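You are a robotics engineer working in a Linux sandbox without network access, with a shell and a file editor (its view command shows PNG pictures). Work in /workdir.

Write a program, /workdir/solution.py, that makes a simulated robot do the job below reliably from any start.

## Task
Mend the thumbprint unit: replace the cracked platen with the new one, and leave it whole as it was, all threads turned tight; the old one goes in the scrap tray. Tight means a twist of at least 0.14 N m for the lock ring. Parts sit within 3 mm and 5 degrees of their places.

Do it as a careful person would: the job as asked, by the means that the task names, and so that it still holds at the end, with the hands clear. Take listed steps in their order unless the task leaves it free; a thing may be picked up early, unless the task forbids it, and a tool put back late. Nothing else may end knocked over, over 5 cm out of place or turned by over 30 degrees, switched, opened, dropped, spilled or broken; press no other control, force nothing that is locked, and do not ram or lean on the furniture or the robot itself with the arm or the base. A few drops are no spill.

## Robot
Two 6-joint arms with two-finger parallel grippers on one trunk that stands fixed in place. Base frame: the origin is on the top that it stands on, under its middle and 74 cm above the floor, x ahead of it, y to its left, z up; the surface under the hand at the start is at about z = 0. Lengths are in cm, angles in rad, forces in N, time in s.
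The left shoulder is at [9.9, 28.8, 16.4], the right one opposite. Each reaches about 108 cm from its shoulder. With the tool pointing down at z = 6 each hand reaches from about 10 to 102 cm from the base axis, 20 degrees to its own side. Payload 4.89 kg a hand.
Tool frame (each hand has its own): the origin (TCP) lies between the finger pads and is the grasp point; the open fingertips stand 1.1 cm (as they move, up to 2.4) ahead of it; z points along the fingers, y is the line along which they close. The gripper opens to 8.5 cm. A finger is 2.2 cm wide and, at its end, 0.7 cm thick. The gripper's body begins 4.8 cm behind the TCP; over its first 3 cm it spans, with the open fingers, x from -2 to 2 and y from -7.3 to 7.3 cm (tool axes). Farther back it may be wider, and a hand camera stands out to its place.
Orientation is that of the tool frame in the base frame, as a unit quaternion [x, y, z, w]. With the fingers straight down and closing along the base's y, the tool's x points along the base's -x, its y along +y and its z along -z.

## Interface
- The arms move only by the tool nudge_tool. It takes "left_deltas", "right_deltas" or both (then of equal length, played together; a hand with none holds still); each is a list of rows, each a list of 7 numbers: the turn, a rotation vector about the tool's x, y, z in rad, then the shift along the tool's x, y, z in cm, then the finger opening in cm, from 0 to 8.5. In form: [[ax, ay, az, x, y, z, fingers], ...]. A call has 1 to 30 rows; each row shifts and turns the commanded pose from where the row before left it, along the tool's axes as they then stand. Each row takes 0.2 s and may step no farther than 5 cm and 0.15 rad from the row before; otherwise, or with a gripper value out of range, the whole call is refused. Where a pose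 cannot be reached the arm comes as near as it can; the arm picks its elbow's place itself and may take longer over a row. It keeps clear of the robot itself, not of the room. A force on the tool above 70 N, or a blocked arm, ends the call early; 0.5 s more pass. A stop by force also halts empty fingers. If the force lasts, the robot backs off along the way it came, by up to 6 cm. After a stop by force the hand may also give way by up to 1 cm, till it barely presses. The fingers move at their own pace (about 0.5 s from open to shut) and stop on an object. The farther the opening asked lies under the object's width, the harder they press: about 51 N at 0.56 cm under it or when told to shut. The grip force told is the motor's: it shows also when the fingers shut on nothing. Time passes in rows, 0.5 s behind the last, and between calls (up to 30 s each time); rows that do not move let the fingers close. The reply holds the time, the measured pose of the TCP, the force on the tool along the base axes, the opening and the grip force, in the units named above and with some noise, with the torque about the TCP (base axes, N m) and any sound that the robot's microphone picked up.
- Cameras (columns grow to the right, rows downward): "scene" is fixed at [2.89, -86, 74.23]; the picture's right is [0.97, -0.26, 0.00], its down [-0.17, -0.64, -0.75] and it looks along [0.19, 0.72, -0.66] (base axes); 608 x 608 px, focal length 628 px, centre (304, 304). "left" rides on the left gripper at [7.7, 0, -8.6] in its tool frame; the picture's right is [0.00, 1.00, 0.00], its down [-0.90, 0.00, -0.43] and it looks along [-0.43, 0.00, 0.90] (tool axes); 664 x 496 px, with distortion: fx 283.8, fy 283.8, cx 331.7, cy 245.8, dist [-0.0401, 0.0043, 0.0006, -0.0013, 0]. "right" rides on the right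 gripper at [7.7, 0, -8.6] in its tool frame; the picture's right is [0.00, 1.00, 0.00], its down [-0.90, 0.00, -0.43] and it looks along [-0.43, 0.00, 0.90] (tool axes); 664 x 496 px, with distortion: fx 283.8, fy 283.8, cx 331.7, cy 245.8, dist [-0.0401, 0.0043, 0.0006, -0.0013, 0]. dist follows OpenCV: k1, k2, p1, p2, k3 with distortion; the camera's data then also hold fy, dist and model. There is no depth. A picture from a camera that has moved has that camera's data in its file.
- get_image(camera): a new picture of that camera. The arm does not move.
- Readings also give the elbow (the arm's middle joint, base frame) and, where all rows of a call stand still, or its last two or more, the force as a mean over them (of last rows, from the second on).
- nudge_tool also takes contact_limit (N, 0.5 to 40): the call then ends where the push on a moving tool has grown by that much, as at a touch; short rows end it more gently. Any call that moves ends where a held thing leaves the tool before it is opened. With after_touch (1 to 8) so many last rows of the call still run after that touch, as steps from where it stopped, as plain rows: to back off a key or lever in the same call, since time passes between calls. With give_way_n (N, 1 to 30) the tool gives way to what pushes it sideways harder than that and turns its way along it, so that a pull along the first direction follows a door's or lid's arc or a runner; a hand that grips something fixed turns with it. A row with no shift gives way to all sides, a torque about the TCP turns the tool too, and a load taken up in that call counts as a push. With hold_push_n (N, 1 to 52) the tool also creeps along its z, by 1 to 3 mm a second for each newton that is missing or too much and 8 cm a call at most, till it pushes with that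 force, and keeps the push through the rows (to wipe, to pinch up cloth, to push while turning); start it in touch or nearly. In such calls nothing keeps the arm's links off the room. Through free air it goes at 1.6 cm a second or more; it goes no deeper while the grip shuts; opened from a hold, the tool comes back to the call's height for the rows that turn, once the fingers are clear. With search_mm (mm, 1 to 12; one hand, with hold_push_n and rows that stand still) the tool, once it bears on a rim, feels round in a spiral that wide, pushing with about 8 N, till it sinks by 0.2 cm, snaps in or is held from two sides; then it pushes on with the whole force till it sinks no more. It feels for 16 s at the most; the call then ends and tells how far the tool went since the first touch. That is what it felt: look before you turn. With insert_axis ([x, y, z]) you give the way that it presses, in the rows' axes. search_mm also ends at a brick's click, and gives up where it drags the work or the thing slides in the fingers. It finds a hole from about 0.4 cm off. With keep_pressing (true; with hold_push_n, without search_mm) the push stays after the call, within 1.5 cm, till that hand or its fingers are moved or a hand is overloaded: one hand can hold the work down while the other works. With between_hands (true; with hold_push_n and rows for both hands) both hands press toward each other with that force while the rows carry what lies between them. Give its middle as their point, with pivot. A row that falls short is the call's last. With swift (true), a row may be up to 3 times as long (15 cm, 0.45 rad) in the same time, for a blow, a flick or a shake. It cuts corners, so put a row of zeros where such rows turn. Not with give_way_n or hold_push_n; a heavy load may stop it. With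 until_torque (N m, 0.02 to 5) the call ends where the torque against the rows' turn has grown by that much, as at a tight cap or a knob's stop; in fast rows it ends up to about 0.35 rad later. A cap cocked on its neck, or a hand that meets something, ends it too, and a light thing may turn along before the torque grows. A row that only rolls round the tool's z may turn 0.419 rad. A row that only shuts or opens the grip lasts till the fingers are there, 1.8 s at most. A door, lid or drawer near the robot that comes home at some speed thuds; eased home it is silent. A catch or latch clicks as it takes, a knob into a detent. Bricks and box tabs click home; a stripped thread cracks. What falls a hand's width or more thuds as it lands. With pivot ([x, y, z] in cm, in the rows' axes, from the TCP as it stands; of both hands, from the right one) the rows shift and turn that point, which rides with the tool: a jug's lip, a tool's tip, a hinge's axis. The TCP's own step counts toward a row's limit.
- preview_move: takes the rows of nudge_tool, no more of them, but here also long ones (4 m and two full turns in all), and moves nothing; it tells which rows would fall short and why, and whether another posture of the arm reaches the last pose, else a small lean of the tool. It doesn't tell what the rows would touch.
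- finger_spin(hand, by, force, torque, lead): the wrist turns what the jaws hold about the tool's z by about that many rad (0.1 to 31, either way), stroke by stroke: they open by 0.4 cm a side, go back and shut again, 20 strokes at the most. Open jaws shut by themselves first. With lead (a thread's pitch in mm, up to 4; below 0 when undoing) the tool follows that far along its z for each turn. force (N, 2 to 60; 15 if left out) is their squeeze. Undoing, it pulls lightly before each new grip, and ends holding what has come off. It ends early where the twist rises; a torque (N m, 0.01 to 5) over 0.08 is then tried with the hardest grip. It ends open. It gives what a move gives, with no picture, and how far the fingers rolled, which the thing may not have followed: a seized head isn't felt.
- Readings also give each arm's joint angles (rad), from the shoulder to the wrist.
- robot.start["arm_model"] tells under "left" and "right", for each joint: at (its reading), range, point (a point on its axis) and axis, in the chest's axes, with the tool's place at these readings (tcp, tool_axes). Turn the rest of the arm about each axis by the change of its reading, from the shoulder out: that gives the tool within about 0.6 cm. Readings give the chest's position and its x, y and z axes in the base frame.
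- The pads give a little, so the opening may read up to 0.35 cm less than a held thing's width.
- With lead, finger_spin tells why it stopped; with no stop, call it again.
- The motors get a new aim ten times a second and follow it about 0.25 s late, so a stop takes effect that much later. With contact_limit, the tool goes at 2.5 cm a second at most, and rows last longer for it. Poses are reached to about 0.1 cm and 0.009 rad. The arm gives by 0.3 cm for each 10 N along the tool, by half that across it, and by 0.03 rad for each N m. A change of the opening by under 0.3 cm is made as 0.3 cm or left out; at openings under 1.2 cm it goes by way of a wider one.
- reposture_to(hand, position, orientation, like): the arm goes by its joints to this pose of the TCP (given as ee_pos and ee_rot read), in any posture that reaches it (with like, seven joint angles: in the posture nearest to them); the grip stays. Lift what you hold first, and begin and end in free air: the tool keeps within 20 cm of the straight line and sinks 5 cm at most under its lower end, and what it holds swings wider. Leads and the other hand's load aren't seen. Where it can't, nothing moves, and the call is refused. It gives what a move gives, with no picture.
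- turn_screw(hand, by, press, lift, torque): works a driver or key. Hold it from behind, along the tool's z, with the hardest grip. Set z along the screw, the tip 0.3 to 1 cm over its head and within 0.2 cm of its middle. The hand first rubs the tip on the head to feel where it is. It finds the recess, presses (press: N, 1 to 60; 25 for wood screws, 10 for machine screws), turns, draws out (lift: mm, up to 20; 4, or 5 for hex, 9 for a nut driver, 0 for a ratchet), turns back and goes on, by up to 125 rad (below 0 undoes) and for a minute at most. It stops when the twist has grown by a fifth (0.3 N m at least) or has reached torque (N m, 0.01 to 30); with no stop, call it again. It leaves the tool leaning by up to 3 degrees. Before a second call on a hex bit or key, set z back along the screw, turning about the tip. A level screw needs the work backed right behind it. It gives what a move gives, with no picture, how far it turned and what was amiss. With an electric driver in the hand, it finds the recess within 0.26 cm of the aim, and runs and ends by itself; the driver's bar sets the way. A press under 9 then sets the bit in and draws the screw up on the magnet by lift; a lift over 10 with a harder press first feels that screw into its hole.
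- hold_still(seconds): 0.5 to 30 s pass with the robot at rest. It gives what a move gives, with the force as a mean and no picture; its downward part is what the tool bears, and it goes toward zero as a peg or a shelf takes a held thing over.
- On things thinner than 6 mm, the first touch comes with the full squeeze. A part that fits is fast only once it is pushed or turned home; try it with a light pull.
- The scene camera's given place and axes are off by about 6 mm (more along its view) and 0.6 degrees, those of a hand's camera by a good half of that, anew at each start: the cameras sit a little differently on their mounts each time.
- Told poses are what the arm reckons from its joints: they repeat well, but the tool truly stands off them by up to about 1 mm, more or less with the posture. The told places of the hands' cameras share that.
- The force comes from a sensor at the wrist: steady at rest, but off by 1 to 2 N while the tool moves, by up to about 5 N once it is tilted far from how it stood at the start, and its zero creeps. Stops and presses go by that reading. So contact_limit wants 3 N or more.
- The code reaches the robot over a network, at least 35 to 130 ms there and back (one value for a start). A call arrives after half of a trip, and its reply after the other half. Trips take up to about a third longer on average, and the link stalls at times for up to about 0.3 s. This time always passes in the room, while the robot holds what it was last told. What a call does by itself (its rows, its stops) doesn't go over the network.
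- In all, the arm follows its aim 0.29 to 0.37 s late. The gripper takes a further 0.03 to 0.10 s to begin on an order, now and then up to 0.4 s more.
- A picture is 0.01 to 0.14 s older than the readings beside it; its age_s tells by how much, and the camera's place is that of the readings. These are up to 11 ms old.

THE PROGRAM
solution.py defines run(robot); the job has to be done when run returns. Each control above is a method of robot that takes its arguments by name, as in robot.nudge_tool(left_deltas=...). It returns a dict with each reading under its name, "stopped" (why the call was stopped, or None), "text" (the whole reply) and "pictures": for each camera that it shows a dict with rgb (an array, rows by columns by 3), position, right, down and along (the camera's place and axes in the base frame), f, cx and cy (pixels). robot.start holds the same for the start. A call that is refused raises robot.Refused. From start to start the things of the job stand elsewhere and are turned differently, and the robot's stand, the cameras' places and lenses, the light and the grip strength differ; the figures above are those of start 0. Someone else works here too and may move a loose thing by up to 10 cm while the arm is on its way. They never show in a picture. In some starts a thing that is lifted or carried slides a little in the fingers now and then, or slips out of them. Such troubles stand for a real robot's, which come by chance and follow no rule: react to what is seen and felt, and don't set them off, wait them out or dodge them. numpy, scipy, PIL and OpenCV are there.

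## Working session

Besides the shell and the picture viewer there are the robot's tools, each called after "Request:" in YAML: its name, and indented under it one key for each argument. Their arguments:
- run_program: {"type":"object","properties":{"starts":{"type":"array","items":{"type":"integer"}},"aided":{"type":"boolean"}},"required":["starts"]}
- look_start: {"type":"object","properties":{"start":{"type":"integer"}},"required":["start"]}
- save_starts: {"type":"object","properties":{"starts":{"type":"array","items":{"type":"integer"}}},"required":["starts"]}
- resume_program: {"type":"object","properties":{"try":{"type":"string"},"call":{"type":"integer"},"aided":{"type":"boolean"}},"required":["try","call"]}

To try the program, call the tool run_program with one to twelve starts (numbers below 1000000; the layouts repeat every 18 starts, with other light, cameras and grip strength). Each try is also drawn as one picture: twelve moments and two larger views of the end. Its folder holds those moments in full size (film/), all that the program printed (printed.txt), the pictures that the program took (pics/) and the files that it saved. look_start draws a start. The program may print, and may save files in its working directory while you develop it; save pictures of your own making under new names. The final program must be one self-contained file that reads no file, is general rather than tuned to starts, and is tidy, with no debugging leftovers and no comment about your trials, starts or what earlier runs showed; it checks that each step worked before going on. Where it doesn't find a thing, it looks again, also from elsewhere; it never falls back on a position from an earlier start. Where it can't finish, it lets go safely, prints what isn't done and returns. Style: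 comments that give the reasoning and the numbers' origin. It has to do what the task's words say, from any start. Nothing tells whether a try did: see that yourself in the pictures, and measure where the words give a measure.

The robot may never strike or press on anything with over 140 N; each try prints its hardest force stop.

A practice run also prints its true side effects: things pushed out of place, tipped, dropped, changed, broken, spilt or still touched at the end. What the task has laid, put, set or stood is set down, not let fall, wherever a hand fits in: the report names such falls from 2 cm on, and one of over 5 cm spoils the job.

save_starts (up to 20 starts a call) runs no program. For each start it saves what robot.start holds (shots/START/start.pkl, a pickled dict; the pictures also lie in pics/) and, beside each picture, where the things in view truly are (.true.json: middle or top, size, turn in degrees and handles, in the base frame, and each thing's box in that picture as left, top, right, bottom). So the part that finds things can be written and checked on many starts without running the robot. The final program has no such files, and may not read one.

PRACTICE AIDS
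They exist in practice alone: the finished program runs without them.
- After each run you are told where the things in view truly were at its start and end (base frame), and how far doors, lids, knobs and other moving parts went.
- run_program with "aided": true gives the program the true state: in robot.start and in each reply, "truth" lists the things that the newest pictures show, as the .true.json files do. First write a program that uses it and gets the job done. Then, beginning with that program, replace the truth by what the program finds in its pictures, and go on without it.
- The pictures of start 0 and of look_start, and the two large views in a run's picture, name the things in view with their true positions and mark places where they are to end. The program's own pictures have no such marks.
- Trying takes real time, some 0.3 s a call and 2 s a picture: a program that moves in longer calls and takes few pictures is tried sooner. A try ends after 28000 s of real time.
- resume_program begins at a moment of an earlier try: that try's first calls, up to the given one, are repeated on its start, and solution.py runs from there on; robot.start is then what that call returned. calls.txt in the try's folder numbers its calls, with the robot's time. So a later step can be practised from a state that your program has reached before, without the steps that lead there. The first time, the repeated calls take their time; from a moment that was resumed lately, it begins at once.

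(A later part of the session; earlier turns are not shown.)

View /tmp/m0.png

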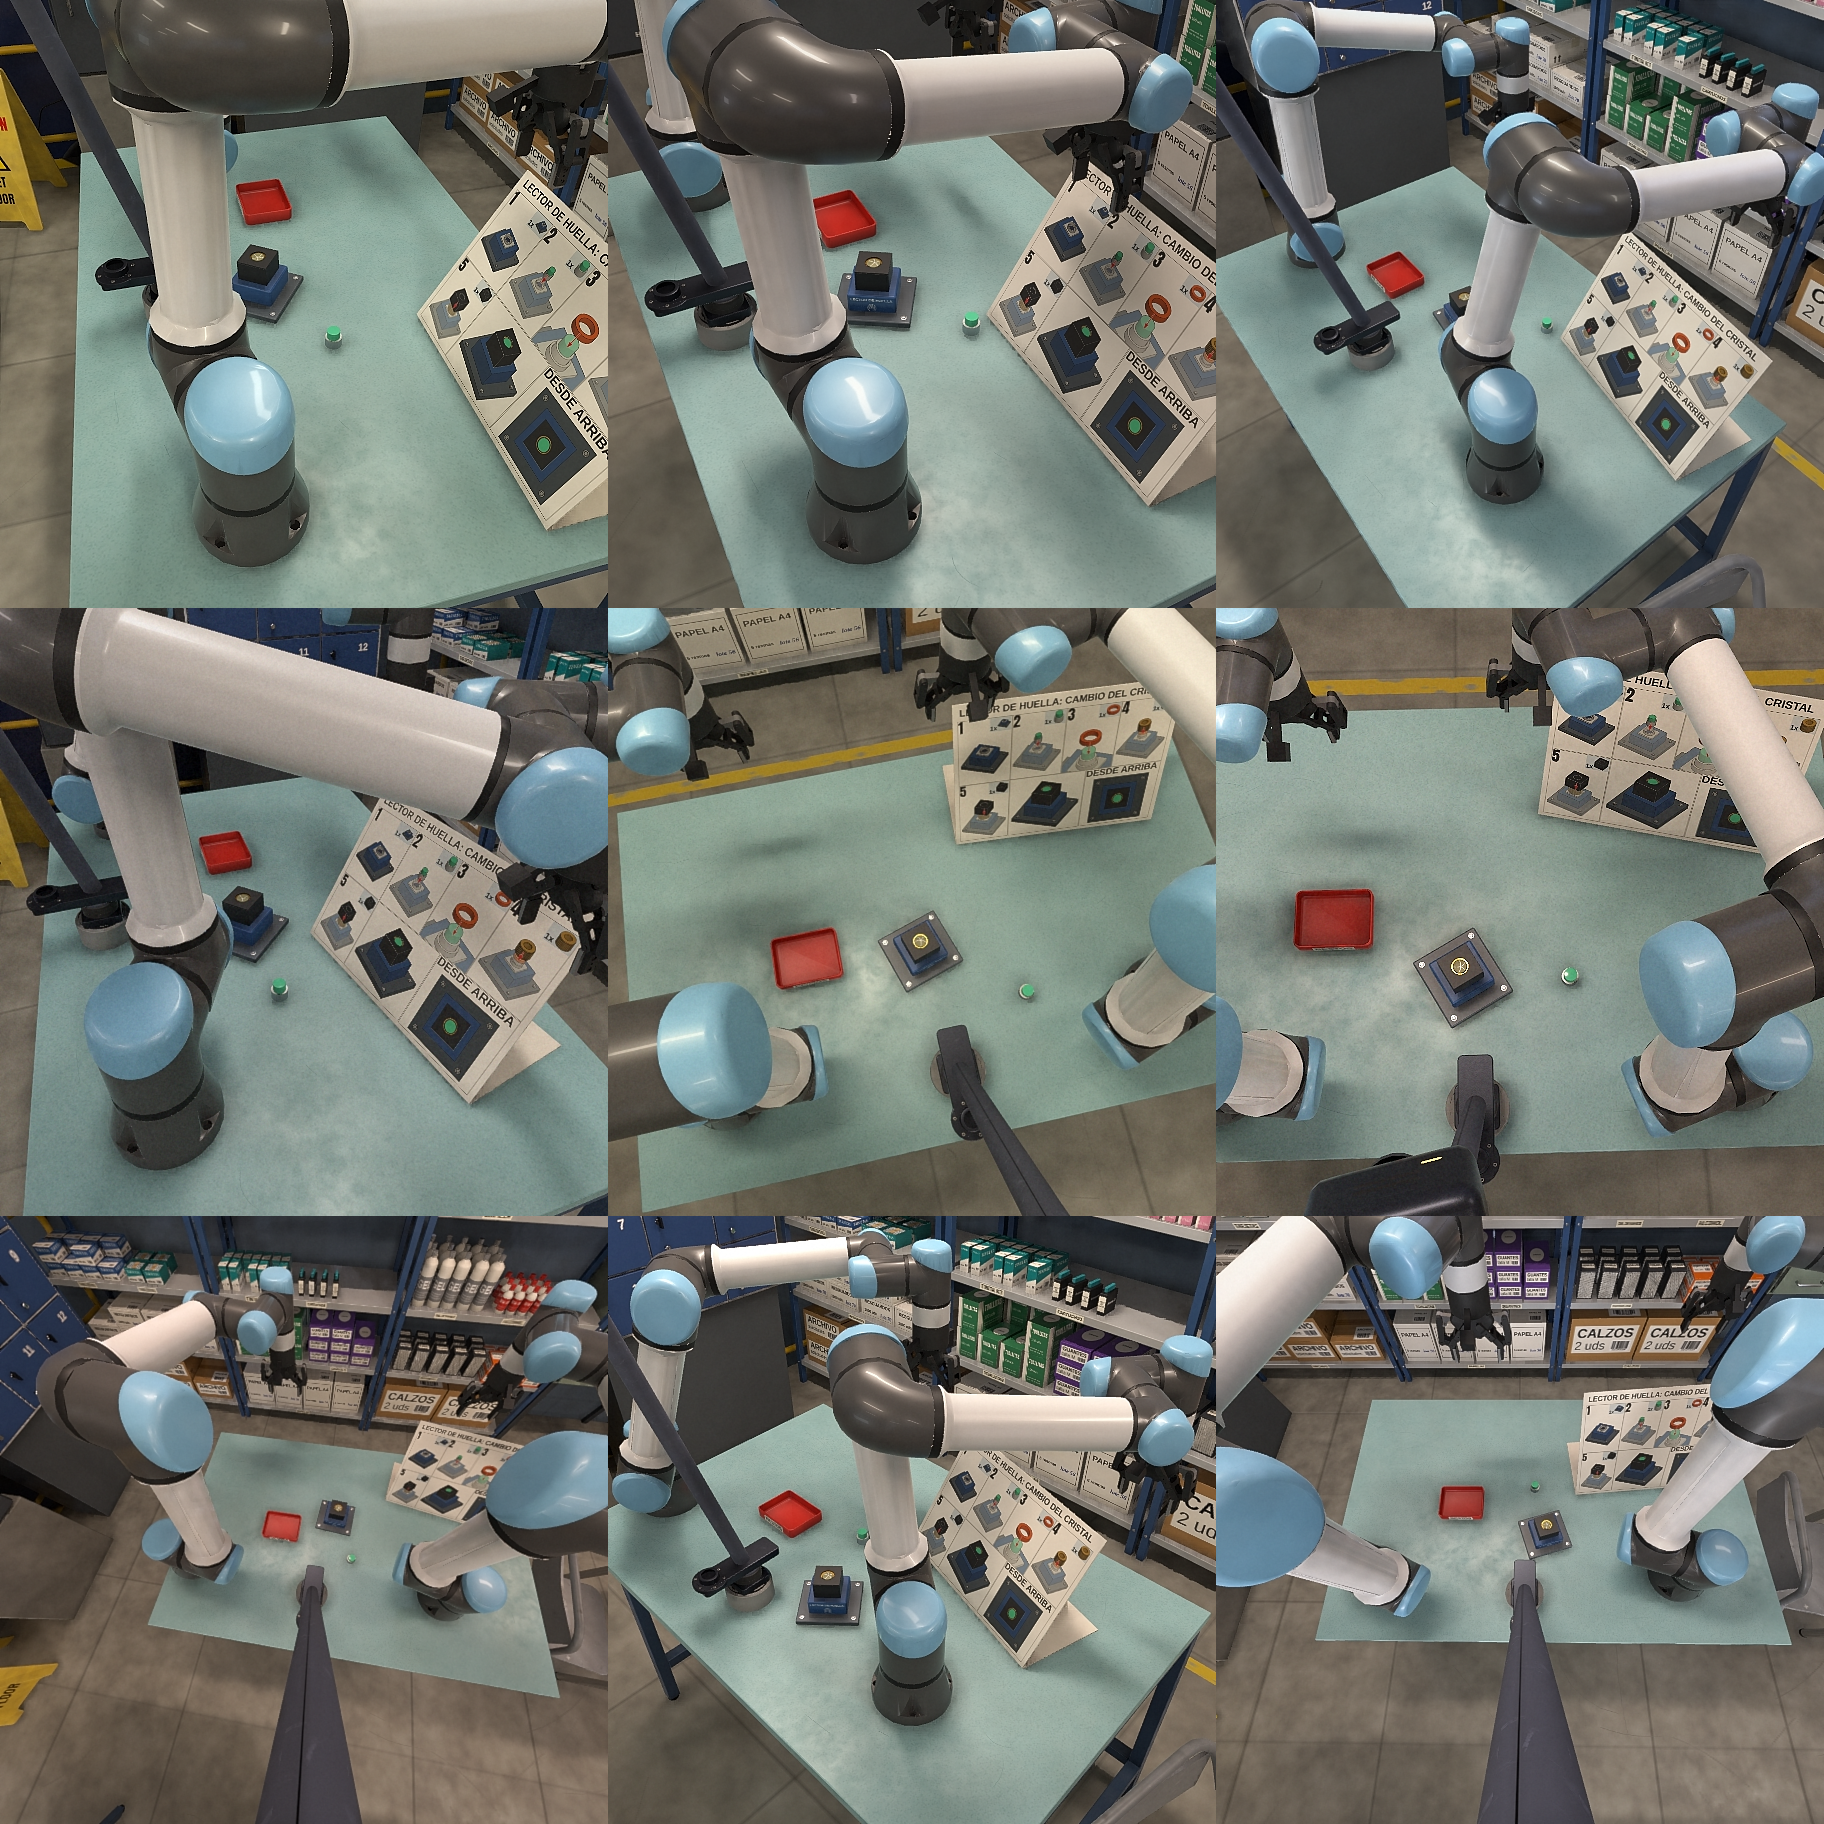

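View /tmp/m1.png

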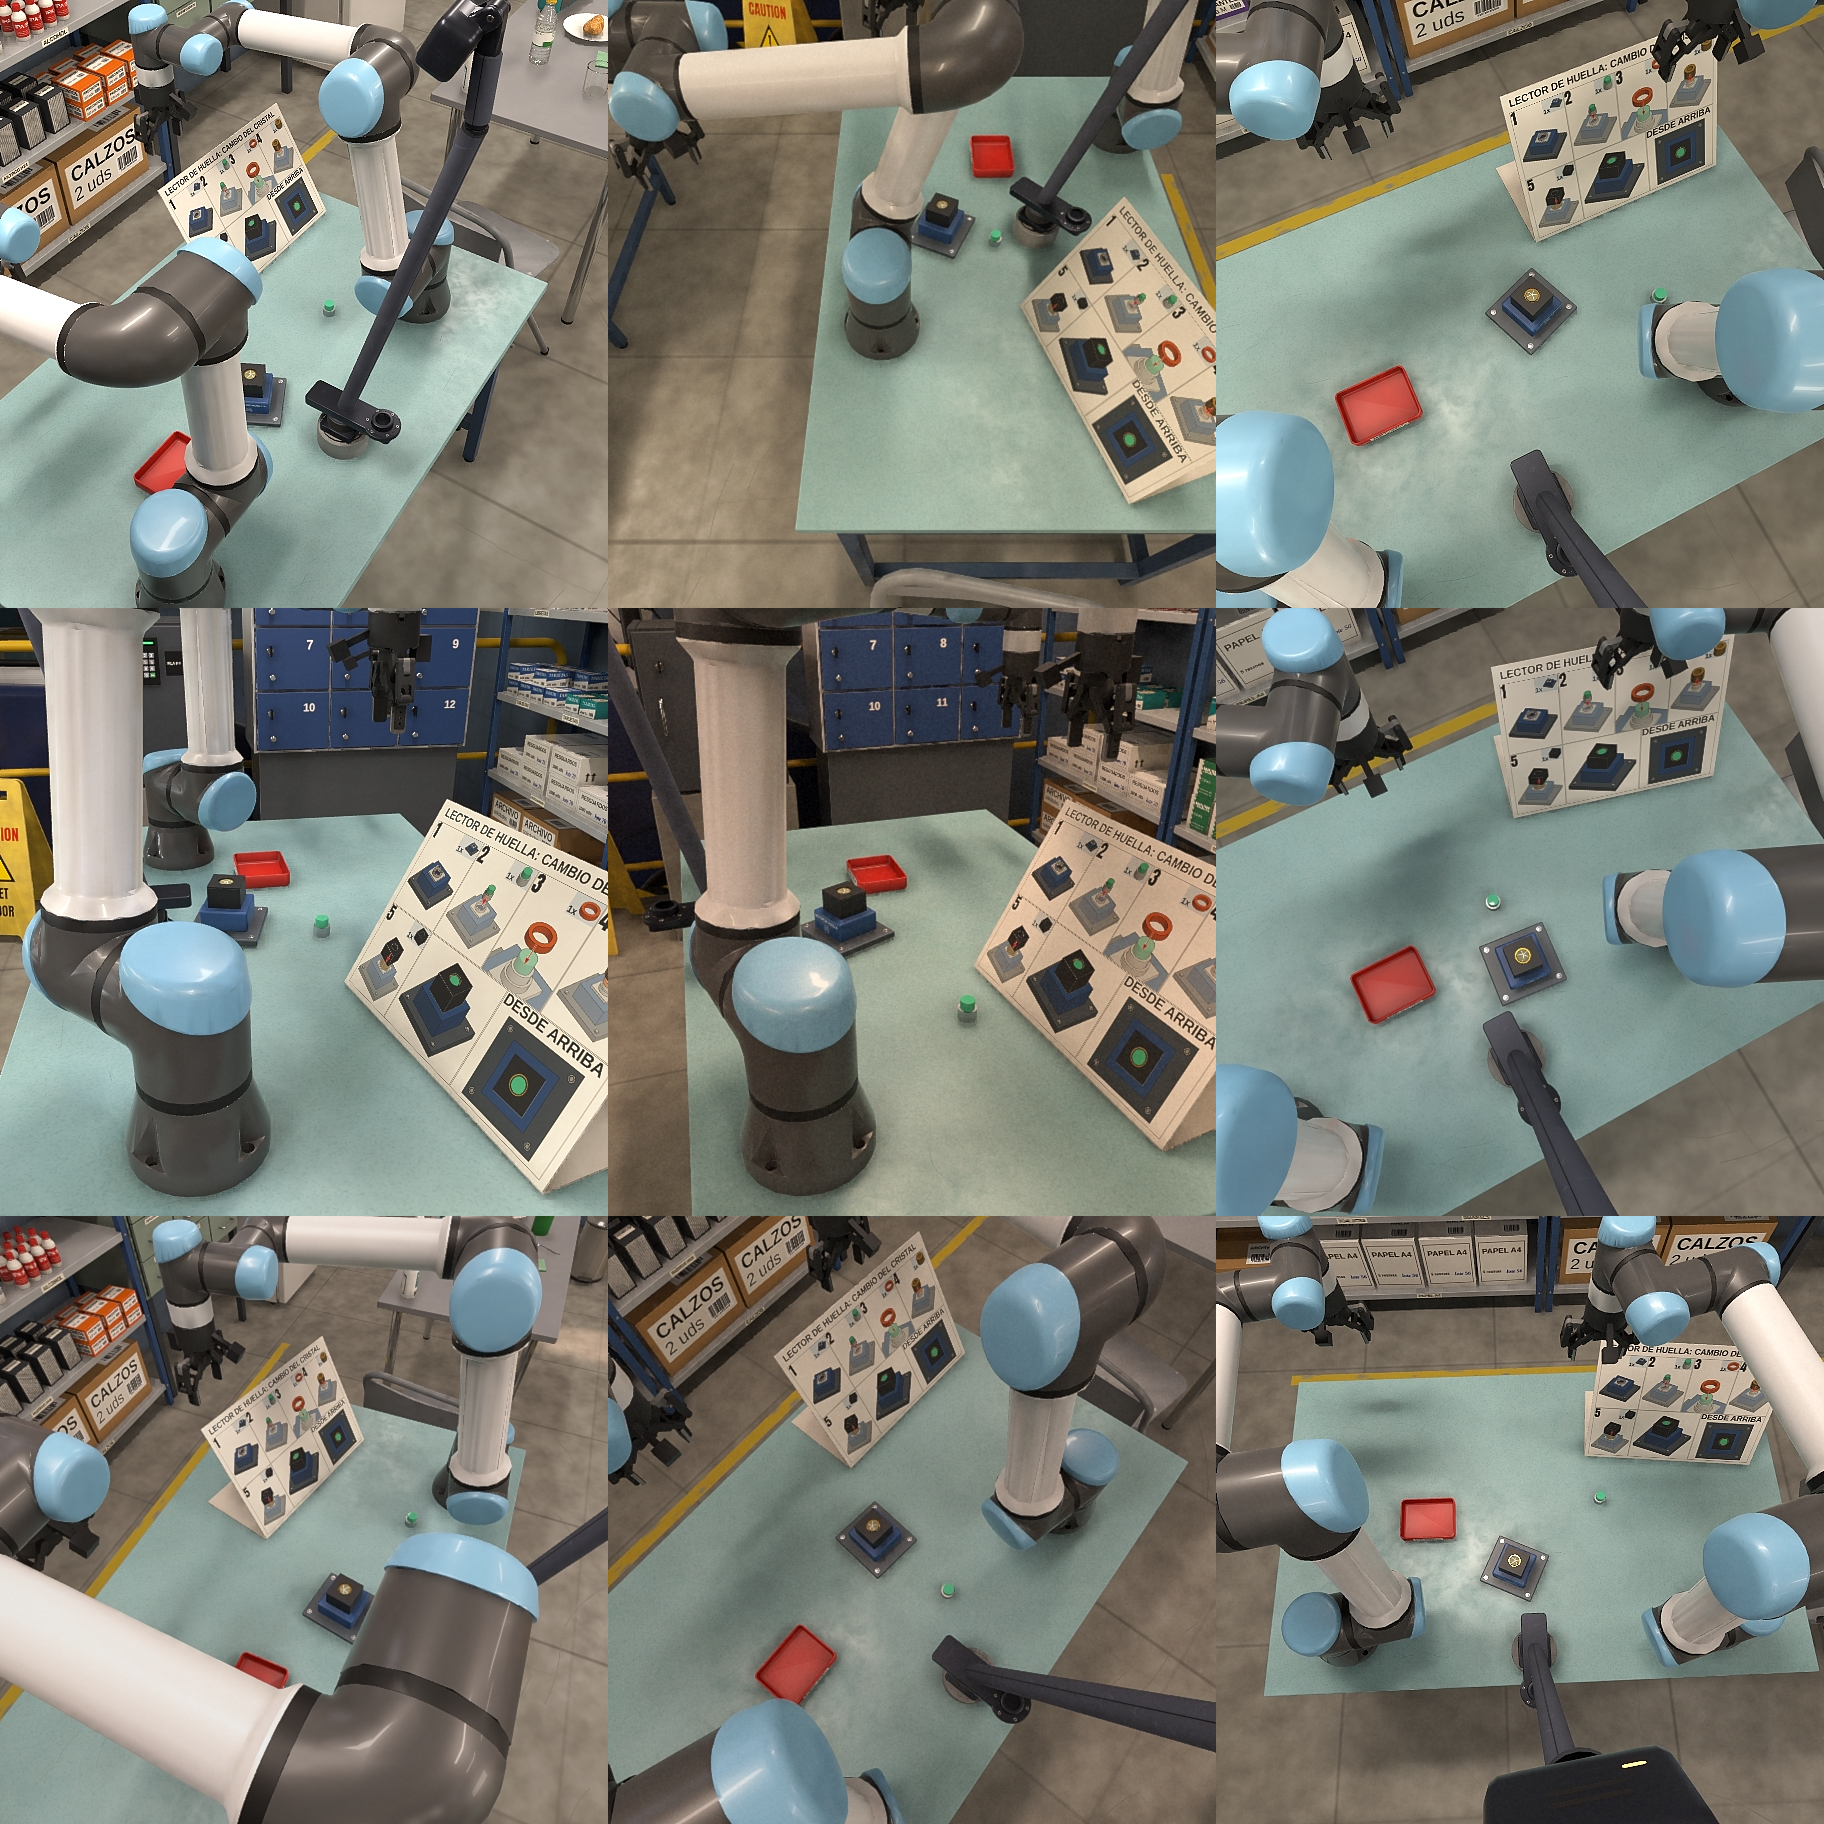

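```bash
cd /workdir; python3 -c "
import json,pickle
for i in range(18):
    t=json.load(open(f'shots/{i}/pics/000_scene.true.json'))['things']
    d=pickle.load(open(f'shots/{i}/start.pkl','rb'))
    print(i, 'L',d['left_ee_pos'],'R',d['right_ee_pos'], 'base',d['arm_model']['left']['point'][0],d['arm_model']['right']['point'][0], d['chest position'], d['chest axes'][0], 'cam', d['pictures']['scene']['position'],d['pictures']['scene']['f'])
    print('    ', d['left_ee_rot'], d['right_ee_rot'], d['left_joint angles'], d['right_joint angles'], [(c,d['pictures'][c]['f'], d['pictures'][c]['rgb'].shape) for c in ('left','right')])
    for x in t: print('    ',x['name'],x.get('centre',x.get('top')),x['size'],x['yaw'])
"
```

```text
0 L [63.07, 44.72, 26.8] R [53.12, -18.18, 31.33] base [6.0, 42.0, 0.0] [6.0, -42.0, 0.0] [-0.0, 0.01, 16.39] [1.0, -0.0002, 0.0] cam [  2.89 -86.    74.23] 627.9
     [0.0, 1.0, 0.0, 0.0] [0.001, 1.0, 0.001, 0.001] [-0.284, 0.166, 0.0, 1.593, 1.759, 1.571, -0.286] [0.211, 0.045, 0.0, 1.611, 1.658, 1.569, 0.213] [('left', 283.8, (496, 664, 3)), ('right', 283.8, (496, 664, 3))]
     thumbprint unit [15.6, 0.4, 3.2] [13.0, 12.0, 6.3] -126.0
     platen [24.9, -15.1, 1.6] [2.8, 2.8, 3.2] -26.0
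     finger guide [15.6, 0.4, 6.9] [5.5, 5.5, 3.8] -126.0
     cracked platen [15.6, 0.4, 7.1] [2.8, 2.8, 3.2] -126.0
     scrap tray [22.0, 29.0, 0.4] [12.0, 9.0] -90.0
     leaflet [50.8, -33.1, 13.3] [42.0, 19.3, 26.5] -89.0
1 L [53.12, 18.27, 27.73] R [50.32, -24.73, 27.44] base [6.0, 42.0, 0.0] [6.0, -42.0, 0.0] [0.02, 0.0, 16.39] [1.0, -0.0002, 0.0] cam [ -14.79 -102.12   92.26] 835.2
     [0.0, 1.0, -0.001, 0.002] [0.0, 1.0, 0.0, 0.001] [0.209, 0.056, 0.0, 1.693, 1.752, 1.571, 0.209] [0.086, -0.07, 0.0, 1.824, 1.758, 1.571, 0.086] [('left', 283.8, (496, 664, 3)), ('right', 283.8, (496, 664, 3))]
     thumbprint unit [24.0, -4.5, 3.2] [13.0, 12.0, 6.3] -31.0
     platen [35.2, -17.4, 1.6] [2.8, 2.8, 3.2] -25.0
     finger guide [24.0, -4.5, 6.9] [5.5, 5.5, 3.8] -31.0
     cracked platen [24.0, -4.5, 7.1] [2.8, 2.8, 3.2] -31.0
     scrap tray [27.0, 19.0, 0.4] [12.0, 9.0] -90.0
     leaflet [49.1, -36.3, 13.3] [42.0, 19.3, 26.5] -89.0
     scrap tray [27.0, 19.0, 1.4] [13.0, 10.0, 2.8] -90.0
2 L [53.46, 17.03, 26.45] R [67.7, -44.01, 29.69] base [6.0, 42.0, 0.0] [6.0, -42.0, 0.0] [-0.01, -0.01, 16.39] [1.0, -0.0002, 0.0] cam [-32.85 -95.5  107.63] 635.9
     [0.0, 1.0, 0.0, 0.002] [0.0, 1.0, 0.0, 0.0] [0.232, 0.082, 0.0, 1.696, 1.782, 1.571, 0.232] [-0.251, 0.267, 0.0, 1.393, 1.66, 1.571, -0.25] [('left', 283.8, (496, 664, 3)), ('right', 283.8, (496, 664, 3))]
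     thumbprint unit [22.3, -5.1, 3.2] [13.0, 12.0, 6.3] -98.0
     platen [35.9, -18.4, 1.6] [2.8, 2.8, 3.2] -102.0
     finger guide [22.3, -5.1, 6.9] [5.5, 5.5, 3.8] -98.0
     cracked platen [22.3, -5.1, 7.1] [2.8, 2.8, 3.2] -98.0
     scrap tray [17.0, 19.0, 0.4] [12.0, 9.0] -90.0
     leaflet [42.6, -44.8, 13.3] [42.0, 19.3, 26.5] -99.0
     scrap tray [17.0, 19.0, 1.4] [13.0, 10.0, 2.8] -90.0
3 L [62.05, 6.78, 27.6] R [52.97, -50.7, 25.78] base [6.0, 42.0, 0.0] [6.0, -42.0, 0.0] [-0.0, -0.0, 16.41] [1.0, -0.0002, 0.0] cam [ 11.3  -84.88  66.38] 525.3
     [0.0, 1.0, 0.001, 0.0] [0.0, 1.0, 0.001, 0.001] [0.358, 0.382, 0.0, 1.292, 1.674, 1.573, 0.356] [-0.468, -0.056, 0.0, 1.854, 1.799, 1.569, -0.468] [('left', 283.8, (496, 664, 3)), ('right', 283.8, (496, 664, 3))]
     thumbprint unit [25.0, -8.9, 3.2] [13.0, 12.0, 6.3] -135.0
     platen [26.5, -26.2, 1.6] [2.8, 2.8, 3.2] -70.0
     finger guide [25.0, -8.9, 6.9] [5.5, 5.5, 3.8] -135.0
     cracked platen [25.0, -8.9, 7.1] [2.8, 2.8, 3.2] -135.0
     scrap tray [27.0, 19.0, 0.4] [12.0, 9.0] -90.0
     leaflet [50.3, -31.5, 13.3] [42.0, 19.3, 26.5] -78.0
4 L [54.73, 29.13, 31.17] R [54.95, -11.32, 32.46] base [6.0, 42.0, 0.0] [6.0, -42.0, 0.0] [0.01, -0.0, 16.41] [1.0, 0.0, 0.0] cam [ -1.26   7.49 111.15] 567.6
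     [0.0, 1.0, 0.0, 0.0] [0.0, 1.0, 0.0, 0.0] [-0.01, -0.01, 0.0, 1.672, 1.662, 1.571, -0.01] [0.326, 0.166, 0.0, 1.447, 1.614, 1.571, 0.326] [('left', 283.8, (496, 664, 3)), ('right', 283.8, (496, 664, 3))]
     thumbprint unit [24.0, 1.8, 3.2] [13.0, 12.0, 6.3] -72.0
     platen [11.7, -16.5, 1.6] [2.8, 2.8, 3.2] -145.0
     lock ring [24.0, 1.8, 7.0] [4.4, 4.4, 2.8] -72.0
     finger guide [24.0, 1.8, 6.9] [5.5, 5.5, 3.8] -72.0
     cracked platen [24.0, 1.8, 7.1] [2.8, 2.8, 3.2] -72.0
     scrap tray [27.0, 24.0, 0.4] [12.0, 9.0] -90.0
     leaflet [53.1, -32.1, 13.3] [42.0, 19.3, 26.5] -94.0
     scrap tray [27.0, 24.0, 1.4] [13.0, 10.0, 2.8] -90.0
5 L [50.98, 23.49, 30.8] R [55.08, -10.72, 31.2] base [6.0, 42.0, 0.0] [6.0, -42.0, 0.0] [-0.01, -0.01, 16.41] [1.0, 0.0, 0.0] cam [ -9.96  -6.05 137.12] 835.2
     [0.0, 1.0, 0.0, 0.001] [0.001, 1.0, 0.0, 0.001] [0.112, -0.054, 0.0, 1.723, 1.67, 1.571, 0.112] [0.335, 0.178, 0.0, 1.464, 1.644, 1.571, 0.337] [('left', 283.8, (496, 664, 3)), ('right', 283.8, (496, 664, 3))]
     thumbprint unit [21.6, 2.3, 3.2] [13.0, 12.0, 6.3] -150.0
     platen [21.1, -15.6, 1.6] [2.8, 2.8, 3.2] 133.0
     lock ring [21.6, 2.3, 7.0] [4.4, 4.4, 2.8] -150.0
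     finger guide [21.6, 2.3, 6.9] [5.5, 5.5, 3.8] -150.0
     cracked platen [21.6, 2.3, 7.1] [2.8, 2.8, 3.2] -150.0
     scrap tray [32.0, 24.0, 0.4] [12.0, 9.0] -90.0
     leaflet [56.0, -33.8, 13.3] [42.0, 19.3, 26.5] -102.0
     scrap tray [32.0, 24.0, 1.4] [13.0, 10.0, 2.8] -90.0
6 L [61.06, 18.46, 25.98] R [56.25, -41.07, 29.14] base [6.0, 42.0, 0.0] [6.0, -42.0, 0.0] [0.01, 0.0, 16.4] [1.0, 0.0, 0.0] cam [-9.96  0.94 83.51] 240.8
     [0.0, 1.0, 0.0, 0.0] [0.0, 1.0, 0.0, 0.0] [0.178, 0.236, 0.0, 1.529, 1.765, 1.571, 0.178] [-0.251, -0.009, 0.0, 1.721, 1.712, 1.571, -0.251] [('left', 283.8, (496, 664, 3)), ('right', 283.8, (496, 664, 3))]
     thumbprint unit [28.9, -5.0, 3.2] [13.0, 12.0, 6.3] -95.0
     platen [13.8, -11.8, 1.6] [2.8, 2.8, 3.2] 175.0
     finger guide [28.9, -5.0, 6.9] [5.5, 5.5, 3.8] -95.0
     cracked platen [28.9, -5.0, 7.1] [2.8, 2.8, 3.2] -95.0
     scrap tray [22.0, 14.0, 0.4] [12.0, 9.0] -90.0
     leaflet [44.9, -45.7, 13.3] [42.0, 19.3, 26.5] -101.0
7 L [46.7, -8.64, 34.34] R [49.65, -59.01, 30.22] base [6.0, 42.0, 0.0] [6.0, -42.0, 0.0] [0.01, 0.0, 16.4] [1.0, -0.0002, 0.0] cam [-48.04 -93.49 105.4 ] 672.1
     [0.0, 1.0, 0.0, 0.0] [0.0, 1.0, -0.001, 0.001] [0.686, 0.347, 0.0, 1.169, 1.515, 1.571, 0.686] [-0.661, -0.096, 0.0, 1.778, 1.682, 1.571, -0.661] [('left', 283.8, (496, 664, 3)), ('right', 283.8, (496, 664, 3))]
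     thumbprint unit [9.9, -14.6, 3.2] [13.0, 12.0, 6.3] -48.0
     platen [28.2, -4.9, 1.6] [2.8, 2.8, 3.2] -170.0
     finger guide [9.9, -14.6, 6.9] [5.5, 5.5, 3.8] -48.0
     cracked platen [9.9, -14.6, 7.1] [2.8, 2.8, 3.2] -48.0
     scrap tray [22.0, 14.0, 0.4] [12.0, 9.0] -90.0
     leaflet [39.2, -36.5, 13.3] [42.0, 19.3, 26.5] -106.0
8 L [46.31, 10.37, 36.14] R [65.75, -46.36, 28.29] base [6.0, 42.0, 0.0] [6.0, -42.0, 0.0] [-0.01, 0.01, 16.4] [1.0, -0.0002, 0.0] cam [-1.020e+01  6.000e-02  8.327e+01] 298.6
     [0.0, 1.0, 0.0, 0.0] [0.001, 1.0, 0.0, 0.0] [0.401, 0.007, 0.0, 1.527, 1.532, 1.571, 0.4] [-0.298, 0.227, 0.0, 1.48, 1.707, 1.571, -0.297] [('left', 283.8, (496, 664, 3)), ('right', 283.8, (496, 664, 3))]
     thumbprint unit [17.4, -5.8, 3.2] [13.0, 12.0, 6.3] -73.0
     platen [32.5, -3.1, 1.6] [2.8, 2.8, 3.2] -110.0
     finger guide [17.4, -5.8, 6.9] [5.5, 5.5, 3.8] -73.0
     cracked platen [17.4, -5.8, 7.1] [2.8, 2.8, 3.2] -73.0
     scrap tray [27.0, 19.0, 0.4] [12.0, 9.0] -90.0
     leaflet [41.8, -35.8, 13.3] [42.0, 19.3, 26.5] -85.0
     scrap tray [27.0, 19.0, 1.4] [13.0, 10.0, 2.8] -90.0
9 L [55.24, 28.9, 28.21] R [64.31, -28.1, 29.37] base [6.0, 42.0, 0.0] [6.0, -42.0, 0.0] [0.01, -0.01, 16.39] [1.0, -0.0002, 0.0] cam [-46.16  85.36 134.39] 835.2
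     [0.0, 1.0, 0.0, 0.0] [0.0, 1.0, 0.0, 0.0] [-0.007, 0.01, 0.0, 1.726, 1.737, 1.571, -0.007] [0.009, 0.225, 0.0, 1.456, 1.681, 1.571, 0.009] [('left', 283.8, (496, 664, 3)), ('right', 283.8, (496, 664, 3))]
     thumbprint unit [20.0, 2.5, 3.2] [13.0, 12.0, 6.3] -152.0
     platen [20.4, -27.5, 1.6] [2.8, 2.8, 3.2] 141.0
     finger guide [20.0, 2.5, 6.9] [5.5, 5.5, 3.8] -152.0
     cracked platen [20.0, 2.5, 7.1] [2.8, 2.8, 3.2] -152.0
     scrap tray [22.0, 24.0, 0.4] [12.0, 9.0] -90.0
     leaflet [50.2, -36.8, 13.3] [42.0, 19.3, 26.5] -92.0
     scrap tray [22.0, 24.0, 1.4] [13.0, 10.0, 2.8] -90.0
10 L [40.85, 57.15, 29.06] R [38.36, 5.95, 34.11] base [6.0, 42.0, 0.0] [6.0, -42.0, 0.0] [-0.01, -0.01, 16.4] [1.0, 0.0, 0.0] cam [-39.11  78.16  93.05] 543.5
     [0.0, 1.0, 0.0, 0.0] [0.0, 1.0, 0.0, 0.0] [-0.77, -0.323, 0.0, 1.981, 1.658, 1.571, -0.77] [0.744, 0.168, 0.0, 1.403, 1.571, 1.571, 0.744] [('left', 283.8, (496, 664, 3)), ('right', 283.8, (496, 664, 3))]
     thumbprint unit [15.3, 15.0, 3.2] [13.0, 12.0, 6.3] 110.0
     platen [4.5, 8.9, 1.6] [2.8, 2.8, 3.2] -3.0
     finger guide [15.3, 15.0, 6.9] [5.5, 5.5, 3.8] 110.0
     cracked platen [15.3, 15.0, 7.1] [2.8, 2.8, 3.2] 110.0
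     scrap tray [22.6, -11.3, 0.4] [12.0, 9.0] 135.0
     scrap tray [22.6, -11.3, 1.4] [13.0, 10.0, 2.8] 135.0
11 L [56.0, 3.68, 33.47] R [45.24, -45.97, 35.99] base [6.0, 42.0, 0.0] [6.0, -42.0, 0.0] [-0.02, 0.01, 16.42] [1.0, -0.0002, 0.0] cam [ -0.63   4.45 102.69] 571.0
     [0.0, 1.0, 0.0, 0.0] [0.001, 1.0, -0.001, 0.001] [0.44, 0.295, 0.0, 1.262, 1.557, 1.571, 0.438] [-0.447, -0.288, 0.0, 1.78, 1.496, 1.571, -0.445] [('left', 283.8, (496, 664, 3)), ('right', 283.8, (496, 664, 3))]
     thumbprint unit [31.6, -13.3, 3.2] [13.0, 12.0, 6.3] -69.0
     platen [23.5, -36.3, 1.6] [2.8, 2.8, 3.2] 110.0
     lock ring [31.6, -13.3, 7.0] [4.4, 4.4, 2.8] -69.0
     finger guide [31.6, -13.3, 6.9] [5.5, 5.5, 3.8] -69.0
     cracked platen [31.6, -13.3, 7.1] [2.8, 2.8, 3.2] -69.0
     scrap tray [27.0, 19.0, 0.4] [12.0, 9.0] -90.0
     leaflet [53.7, -41.5, 13.3] [42.0, 19.3, 26.5] -90.0
12 L [54.38, 56.93, 27.85] R [38.7, 3.43, 34.92] base [6.0, 42.0, 0.0] [6.0, -42.0, 0.0] [0.0, -0.0, 16.4] [1.0, -0.0002, 0.0] cam [  5.57 -96.9   52.61] 677.2
     [0.0, 1.0, -0.001, 0.0] [0.0, 1.0, 0.0, 0.0] [-0.567, 0.005, 0.0, 1.74, 1.745, 1.571, -0.567] [0.705, 0.122, 0.0, 1.436, 1.557, 1.571, 0.705] [('left', 283.8, (496, 664, 3)), ('right', 283.8, (496, 664, 3))]
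     thumbprint unit [13.4, 6.8, 3.2] [13.0, 12.0, 6.3] -106.0
     platen [28.7, 1.8, 1.6] [2.8, 2.8, 3.2] 12.0
     finger guide [13.4, 6.8, 6.9] [5.5, 5.5, 3.8] -106.0
     cracked platen [13.4, 6.8, 7.1] [2.8, 2.8, 3.2] -106.0
     scrap tray [22.0, 29.0, 0.4] [12.0, 9.0] -90.0
13 L [65.42, 30.54, 28.35] R [53.84, -15.66, 35.2] base [6.0, 42.0, 0.0] [6.0, -42.0, 0.0] [0.0, -0.0, 16.4] [1.0, 0.0, 0.0] cam [  0.72 -95.33  56.77] 649.2
     [0.0, 1.0, 0.0, 0.0] [0.0, 1.0, 0.0, 0.0] [-0.033, 0.241, 0.0, 1.461, 1.702, 1.571, -0.033] [0.255, 0.089, 0.0, 1.464, 1.553, 1.571, 0.255] [('left', 283.8, (496, 664, 3)), ('right', 283.8, (496, 664, 3))]
     thumbprint unit [20.7, 3.1, 3.2] [13.0, 12.0, 6.3] -68.0
     platen [31.8, -26.2, 1.6] [2.8, 2.8, 3.2] -120.0
     finger guide [20.7, 3.1, 6.9] [5.5, 5.5, 3.8] -68.0
     cracked platen [20.7, 3.1, 7.1] [2.8, 2.8, 3.2] -68.0
     scrap tray [32.0, 24.0, 0.4] [12.0, 9.0] -90.0
     leaflet [49.8, -34.0, 13.3] [42.0, 19.3, 26.5] -83.0
     scrap tray [32.0, 24.0, 1.4] [13.0, 10.0, 2.8] -90.0
14 L [47.48, 0.43, 26.74] R [45.0, -44.31, 27.3] base [6.0, 42.0, 0.0] [6.0, -42.0, 0.0] [-0.01, 0.0, 16.39] [1.0, -0.0002, 0.0] cam [ -1.41  -0.16 103.23] 558.3
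     [0.0, 1.0, 0.0, 0.0] [0.0, 1.0, -0.001, 0.001] [0.555, 0.204, 0.0, 1.548, 1.752, 1.571, 0.555] [-0.408, -0.29, 0.0, 2.004, 1.717, 1.573, -0.408] [('left', 283.8, (496, 664, 3)), ('right', 283.8, (496, 664, 3))]
     thumbprint unit [14.7, -8.9, 3.2] [13.0, 12.0, 6.3] -95.0
     platen [27.7, -9.3, 1.6] [2.8, 2.8, 3.2] 50.0
     lock ring [14.7, -8.9, 7.0] [4.4, 4.4, 2.8] -95.0
     finger guide [14.7, -8.9, 6.9] [5.5, 5.5, 3.8] -95.0
     cracked platen [14.7, -8.9, 7.1] [2.8, 2.8, 3.2] -95.0
     scrap tray [22.0, 14.0, 0.4] [12.0, 9.0] -90.0
     leaflet [45.9, -43.6, 13.3] [42.0, 19.3, 26.5] -104.0
     scrap tray [22.0, 14.0, 1.4] [13.0, 10.0, 2.8] -90.0
15 L [56.73, 26.53, 35.36] R [61.56, -20.2, 31.6] base [6.0, 42.0, 0.0] [6.0, -42.0, 0.0] [-0.01, 0.0, 16.42] [1.0, -0.0002, 0.0] cam [10.76 46.26 92.99] 478.6
     [0.0, 1.0, 0.0, -0.002] [0.0, 1.0, 0.0, 0.0] [0.04, 0.051, 0.0, 1.501, 1.548, 1.571, 0.04] [0.147, 0.215, 0.0, 1.412, 1.625, 1.571, 0.148] [('left', 283.8, (496, 664, 3)), ('right', 283.8, (496, 664, 3))]
     thumbprint unit [22.5, 0.4, 3.2] [13.0, 12.0, 6.3] -10.0
     platen [15.4, -27.4, 1.6] [2.8, 2.8, 3.2] 29.0
     finger guide [22.5, 0.4, 6.9] [5.5, 5.5, 3.8] -10.0
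     cracked platen [22.5, 0.4, 7.1] [2.8, 2.8, 3.2] -10.0
     leaflet [49.4, -32.2, 13.3] [42.0, 19.3, 26.5] -104.0
     scrap tray [32.0, 24.0, 1.4] [13.0, 10.0, 2.8] -90.0
16 L [55.65, 7.06, 35.73] R [64.05, -42.74, 28.99] base [6.0, 42.0, 0.0] [6.0, -42.0, 0.0] [-0.0, -0.01, 16.39] [1.0, 0.0, 0.0] cam [  2.    13.02 103.31] 503.0
     [-0.001, 1.0, 0.0, 0.0] [0.001, 1.0, 0.0, 0.0] [0.391, 0.239, 0.0, 1.274, 1.513, 1.569, 0.393] [-0.246, 0.18, 0.0, 1.518, 1.698, 1.571, -0.244] [('left', 283.8, (496, 664, 3)), ('right', 283.8, (496, 664, 3))]
     thumbprint unit [31.8, -10.6, 3.2] [13.0, 12.0, 6.3] -6.0
     platen [13.0, -10.9, 1.6] [2.8, 2.8, 3.2] 151.0
     finger guide [31.8, -10.6, 6.9] [5.5, 5.5, 3.8] -6.0
     cracked platen [31.8, -10.6, 7.1] [2.8, 2.8, 3.2] -6.0
     scrap tray [27.0, 19.0, 0.4] [12.0, 9.0] -90.0
     leaflet [56.3, -41.5, 13.3] [42.0, 19.3, 26.5] -92.0
17 L [65.46, 37.99, 26.42] R [54.36, -14.01, 33.47] base [6.0, 42.0, 0.0] [6.0, -42.0, 0.0] [-0.0, -0.0, 16.41] [1.0, 0.0, 0.0] cam [ -4.7    3.81 114.07] 481.0
     [0.0, 1.0, 0.0, -0.001] [0.0, 1.0, 0.0, 0.0] [-0.159, 0.227, 0.0, 1.529, 1.754, 1.571, -0.161] [0.283, 0.119, 0.0, 1.477, 1.593, 1.571, 0.283] [('left', 283.8, (496, 664, 3)), ('right', 283.8, (496, 664, 3))]
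     thumbprint unit [19.3, 3.5, 3.2] [13.0, 12.0, 6.3] -115.0
     platen [35.9, -18.2, 1.6] [2.8, 2.8, 3.2] 66.0
     finger guide [19.3, 3.5, 6.9] [5.5, 5.5, 3.8] -115.0
     cracked platen [19.3, 3.5, 7.1] [2.8, 2.8, 3.2] -115.0
     scrap tray [32.0, 24.0, 0.4] [12.0, 9.0] -90.0
     leaflet [55.3, -37.3, 13.3] [42.0, 19.3, 26.5] -96.0
     scrap tray [32.0, 24.0, 1.4] [13.0, 10.0, 2.8] -90.0
```

```bash
mkdir -p /workdir/dev; cd /workdir; cat > dev/lib.py <<'EOF'
import numpy as np, cv2, pickle
from scipy.spatial.transform import Rotation as Rot

def down(yaw=0.0, pitch=0.0):
    """tool pointing down; camera looks toward heading yaw; pitch tips the fingers toward that heading"""
    return Rot.from_euler('z', yaw).as_matrix() @ Rot.from_euler('y', -pitch).as_matrix() @ np.diag([-1., 1, -1])

class Bot:
    def __init__(s, robot):
        s.r = robot; s.last = robot.start; s.n = 0
        s.grip = {h: min(8.5, s.last[h + '_finger_gap']) for h in ('left', 'right')}
    def pose(s, h):
        return np.array(s.last[h + '_ee_pos'], float), Rot.from_quat(s.last[h + '_ee_rot']).as_matrix()
    def rows(s, h, p, R, grip=None, step=4.0, turn=0.14, start=None):
        p0, R0 = start if start is not None else s.pose(h)
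        g = s.grip[h] if grip is None else grip
        rv = Rot.from_matrix(R0.T @ R).as_rotvec()
        n = max(1, int(np.ceil(max(np.linalg.norm(np.array(p) - p0) / step, np.linalg.norm(rv) / turn))))
        out = []; Rk = R0
        for k in range(n):
            out.append([*map(float, rv / n), *map(float, Rk.T @ (np.array(p) - p0) / n), float(g)])
            Rk = Rk @ Rot.from_rotvec(rv / n).as_matrix()
        return out
    def play(s, h, rows, **kw):
        for i in range(0, len(rows), 30):
            s.last = s.r.nudge_tool(**{h + '_deltas': rows[i:i + 30]}, **kw)
            s.grip[h] = rows[i:i + 30][-1][6]
            if s.last['stopped']:
                print('  stopped:', s.last['stopped']); break
        return s.last
    def go(s, h, p, R=None, grip=None, step=4.0, turn=0.14, **kw):
        if R is None: R = s.pose(h)[1]
        return s.play(h, s.rows(h, p, R, grip, step, turn), **kw)
    def fingers(s, h, g):
        return s.play(h, [[0, 0, 0, 0, 0, 0, g]])
    def show(s, h, tag=''):
        l = s.last
        print(tag, 't', l['time'], l[h + '_ee_pos'], l[h + '_ee_rot'], 'F', l[h + '_force'], 'M', l[h + '_moment'], 'gap', l[h + '_finger_gap'], l[h + '_finger_force'], 'q', l[h + '_joint angles'], l['stopped'])
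    def snap(s, cam, name):
        s.last = s.r.get_image(camera=cam)
        pic = dict(s.last['pictures'][cam])
        pic['reply'] = {k: v for k, v in s.last.items() if k != 'pictures'}
        pickle.dump(pic, open(f'{name}.pkl', 'wb'))
        cv2.imwrite(f'my_{name}.png', pic['rgb'][:, :, ::-1])
        return pic
    def truth(s, name, reply=None):
        for t in (reply or s.r.start).get('truth', []):
            if t['name'] == name: return t

def cam_pose(cam_pos, R):
    return np.array(cam_pos, float) - R @ np.array([7.7, 0, -8.6])
EOF
cat > dev/e1.py <<'EOF'
def run(robot):
    b = Bot(robot)
    print(robot.start.get('truth'))
    h = 'right'
    # leaflet from the front
    R = down(0, np.radians(25))
    b.go(h, [35, -20, 35], down(0))
    b.show(h); print(b.last['text']); print(b.last.keys(), b.last.get('pictures', {}).keys())
    R = down(0, np.radians(10))
    for i, y in enumerate((-22, -33, -44)):
        b.go(h, cam_pose([33, y, 29], R), R); b.show(h)
        b.snap(h, f'leaf{i}')
    print(b.last['text'])
    b.go(h, [30, -20, 25], down(0))
    u = np.array(b.truth('thumbprint unit')['centre'])
    for i, (yaw, pitch, dz, back) in enumerate([(90, 0, 13, 0), (90, 20, 12, 0), (144, 20, 12, 0), (54, 35, 11, 1)]):
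        R = down(np.radians(yaw), np.radians(pitch))
        b.go(h, [u[0], u[1], dz + 3], R); b.show(h)
        b.go(h, [u[0], u[1], dz], R); b.show(h)
        b.snap(h, f'unit{i}')
    b.go(h, [u[0], u[1], 22], down(np.radians(60)))
    p = np.array(b.truth('platen')['centre'])
    b.go(h, [p[0], p[1], 22], down(np.radians(0)))
    b.go(h, [p[0], p[1], 6], down(np.radians(0))); b.snap(h, 'plat0')
    b.go(h, [p[0], p[1], 5], down(np.radians(0), 0.6)); b.snap(h, 'plat1')
    b.go(h, [p[0], p[1], 22], down(np.radians(0)))
EOF
cat dev/lib.py dev/e1.py > solution.py
```

```text
(no output)
```

Request:
run_program:
  starts: [0]
  aided: true

```text
start 0: the program crashed; ended at 3 s after 3 calls; force stops 0; side effects: none; picture: runs/003_start0/film.png
truly, at the start (base frame, cm): thumbprint unit middle [15.6, 0.4, 3.2], turned -126.0 degrees; platen middle [24.9, -15.1, 1.6], turned -26.0 degrees; finger guide middle [15.6, 0.4, 6.9], turned -126.0 degrees; cracked platen middle [15.6, 0.4, 7.1], turned -126.0 degrees; scrap tray top [22.0, 29.0, 0.4], turned -90.0 degrees; leaflet middle [50.8, -33.1, 13.3], turned -89.0 degrees
truly, at the end (base frame, cm): thumbprint unit middle [15.6, 0.4, 3.2], turned -126.0 degrees; platen middle [24.9, -15.1, 1.6], turned -26.0 degrees; finger guide middle [15.6, 0.4, 6.9], turned -126.0 degrees; cracked platen middle [15.6, 0.4, 7.1], turned -126.0 degrees; scrap tray top [22.0, 29.0, 0.4], turned -90.0 degrees; leaflet middle [50.8, -33.1, 13.3], turned -89.0 degrees
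 13.3], 'size': [42.0, 19.3, 26.5], 'yaw': -89.0, 'tilt': 0, 'foot_top_z': [0.0, 26.5]}]
 t 1.8 [34.99, -20.0, 35.01] [0.001, 1.0, 0.001, 0.003] F [-0.1, -0.1, 0.6] M [0.01, 0.0, 0.0] gap 8.52 0.1 q [0.272, -0.37, 0.0, 1.861, 1.496, 1.571, 0.274] None
time: 1.8
left_ee_pos: [63.07, 44.71, 26.79]
left_ee_rot: [0.0, 1.0, 0.0, 0.0]
left_force: [-0.2, 0.0, 0.1]
left_moment: [-0.01, -0.01, 0.01]
left_finger_gap: 8.52
left_finger_force: 0.1
left_joint angles: [-0.284, 0.166, 0.0, 1.592, 1.759, 1.571, -0.286]
left_elbow: [12.91, 43.3, 58.28]
right_ee_pos: [34.99, -20.0, 35.01]
right_ee_rot: [0.001, 1.0, 0.001, 0.003]
right_force: [-0.1, -0.1, 0.6]
right_moment: [0.01, 0.0, 0.0]
right_finger_gap: 8.52
right_finger_force: 0.1
right_joint angles: [0.272, -0.37, 0.0, 1.861, 1.496, 1.571, 0.274]
right_elbow: [-8.99, -45.48, 55.99]
right joints allow a turn about the tool's z of: [2.793, -3.316]
chest position: [-0.0, 0.01, 16.39]
chest axes: [[1.0, -0.0001, 0.0], [0.0001, 1.0, 0.0], [0.0, 0.0, 1.0]]
dict_keys(['stopped', 'text', 'time', 'left_ee_pos', 'left_ee_rot', 'left_force', 'left_moment', 'left_finger_gap', 'left_finger_force', 'left_joint angles', 'left_elbow', 'right_ee_pos', 'right_ee_rot', 'right_force', 'right_moment', 'right_finger_gap', 'right_finger_force', 'right_joint angles', 'right_elbow', "right joints allow a turn about the tool's z of", 'chest position', 'chest axes', 'truth', 'pictures']) dict_keys([])
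 t 3.3 [41.96, -22.03, 21.82] [-0.002, 0.997, -0.002, 0.082] F [-1.0, -0.7, 0.7] M [0.1, -0.11, -0.01] gap 8.52 0.1 q [0.195, -0.272, 0.0, 2.189, 2.075, 1.604, 0.188] None
Traceback (most recent call last):
  File "solution.py", line 62, in run
    b.go(h, cam_pose([33, y, 29], R), R); b.show(h)
    ~~~~^^^^^^^^^^^^^^^^^^^^^^^^^^^^^^^^
  File "solution.py", line 33, in go
    return s.play(h, s.rows(h, p, R, grip, step, turn), **kw)
                     ~~~~~~^^^^^^^^^^^^^^^^^^^^^^^^^^^
  File "solution.py", line 15, in rows
    p0, R0 = start if start is not None else s.pose(h)
                                             ~~~~~~^^^
  File "solution.py", line 13, in pose
    return np.array(s.last[h + '_ee_pos'], float), Rot.from_quat(s.last[h + '_ee_rot']).as_matrix()
                    ~~~~~~^^^^^^^^^^^^^^^
KeyError: 'right_ee_pos'
```

```bash
cd /workdir; python3 - <<'EOF'
s=open('dev/lib.py').read()
s=s.replace("""        s.last = s.r.get_image(camera=cam)
        pic = dict(s.last['pictures'][cam])
        pic['reply'] = {k: v for k, v in s.last.items() if k != 'pictures'}""","""        got = s.r.get_image(camera=cam)
        pic = dict(got['pictures'][cam])
        pic['truth'] = got.get('truth'); s.seen = got
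        pic['reply'] = {k: v for k, v in s.last.items() if k != 'pictures'}""")
open('dev/lib.py','w').write(s)
EOF
sed -i "s/    print(b.last\['text'\])$/    print(b.seen['text'], b.seen.keys())/" dev/e1.py
cat dev/lib.py dev/e1.py > solution.py
```

```text
(no output)
```

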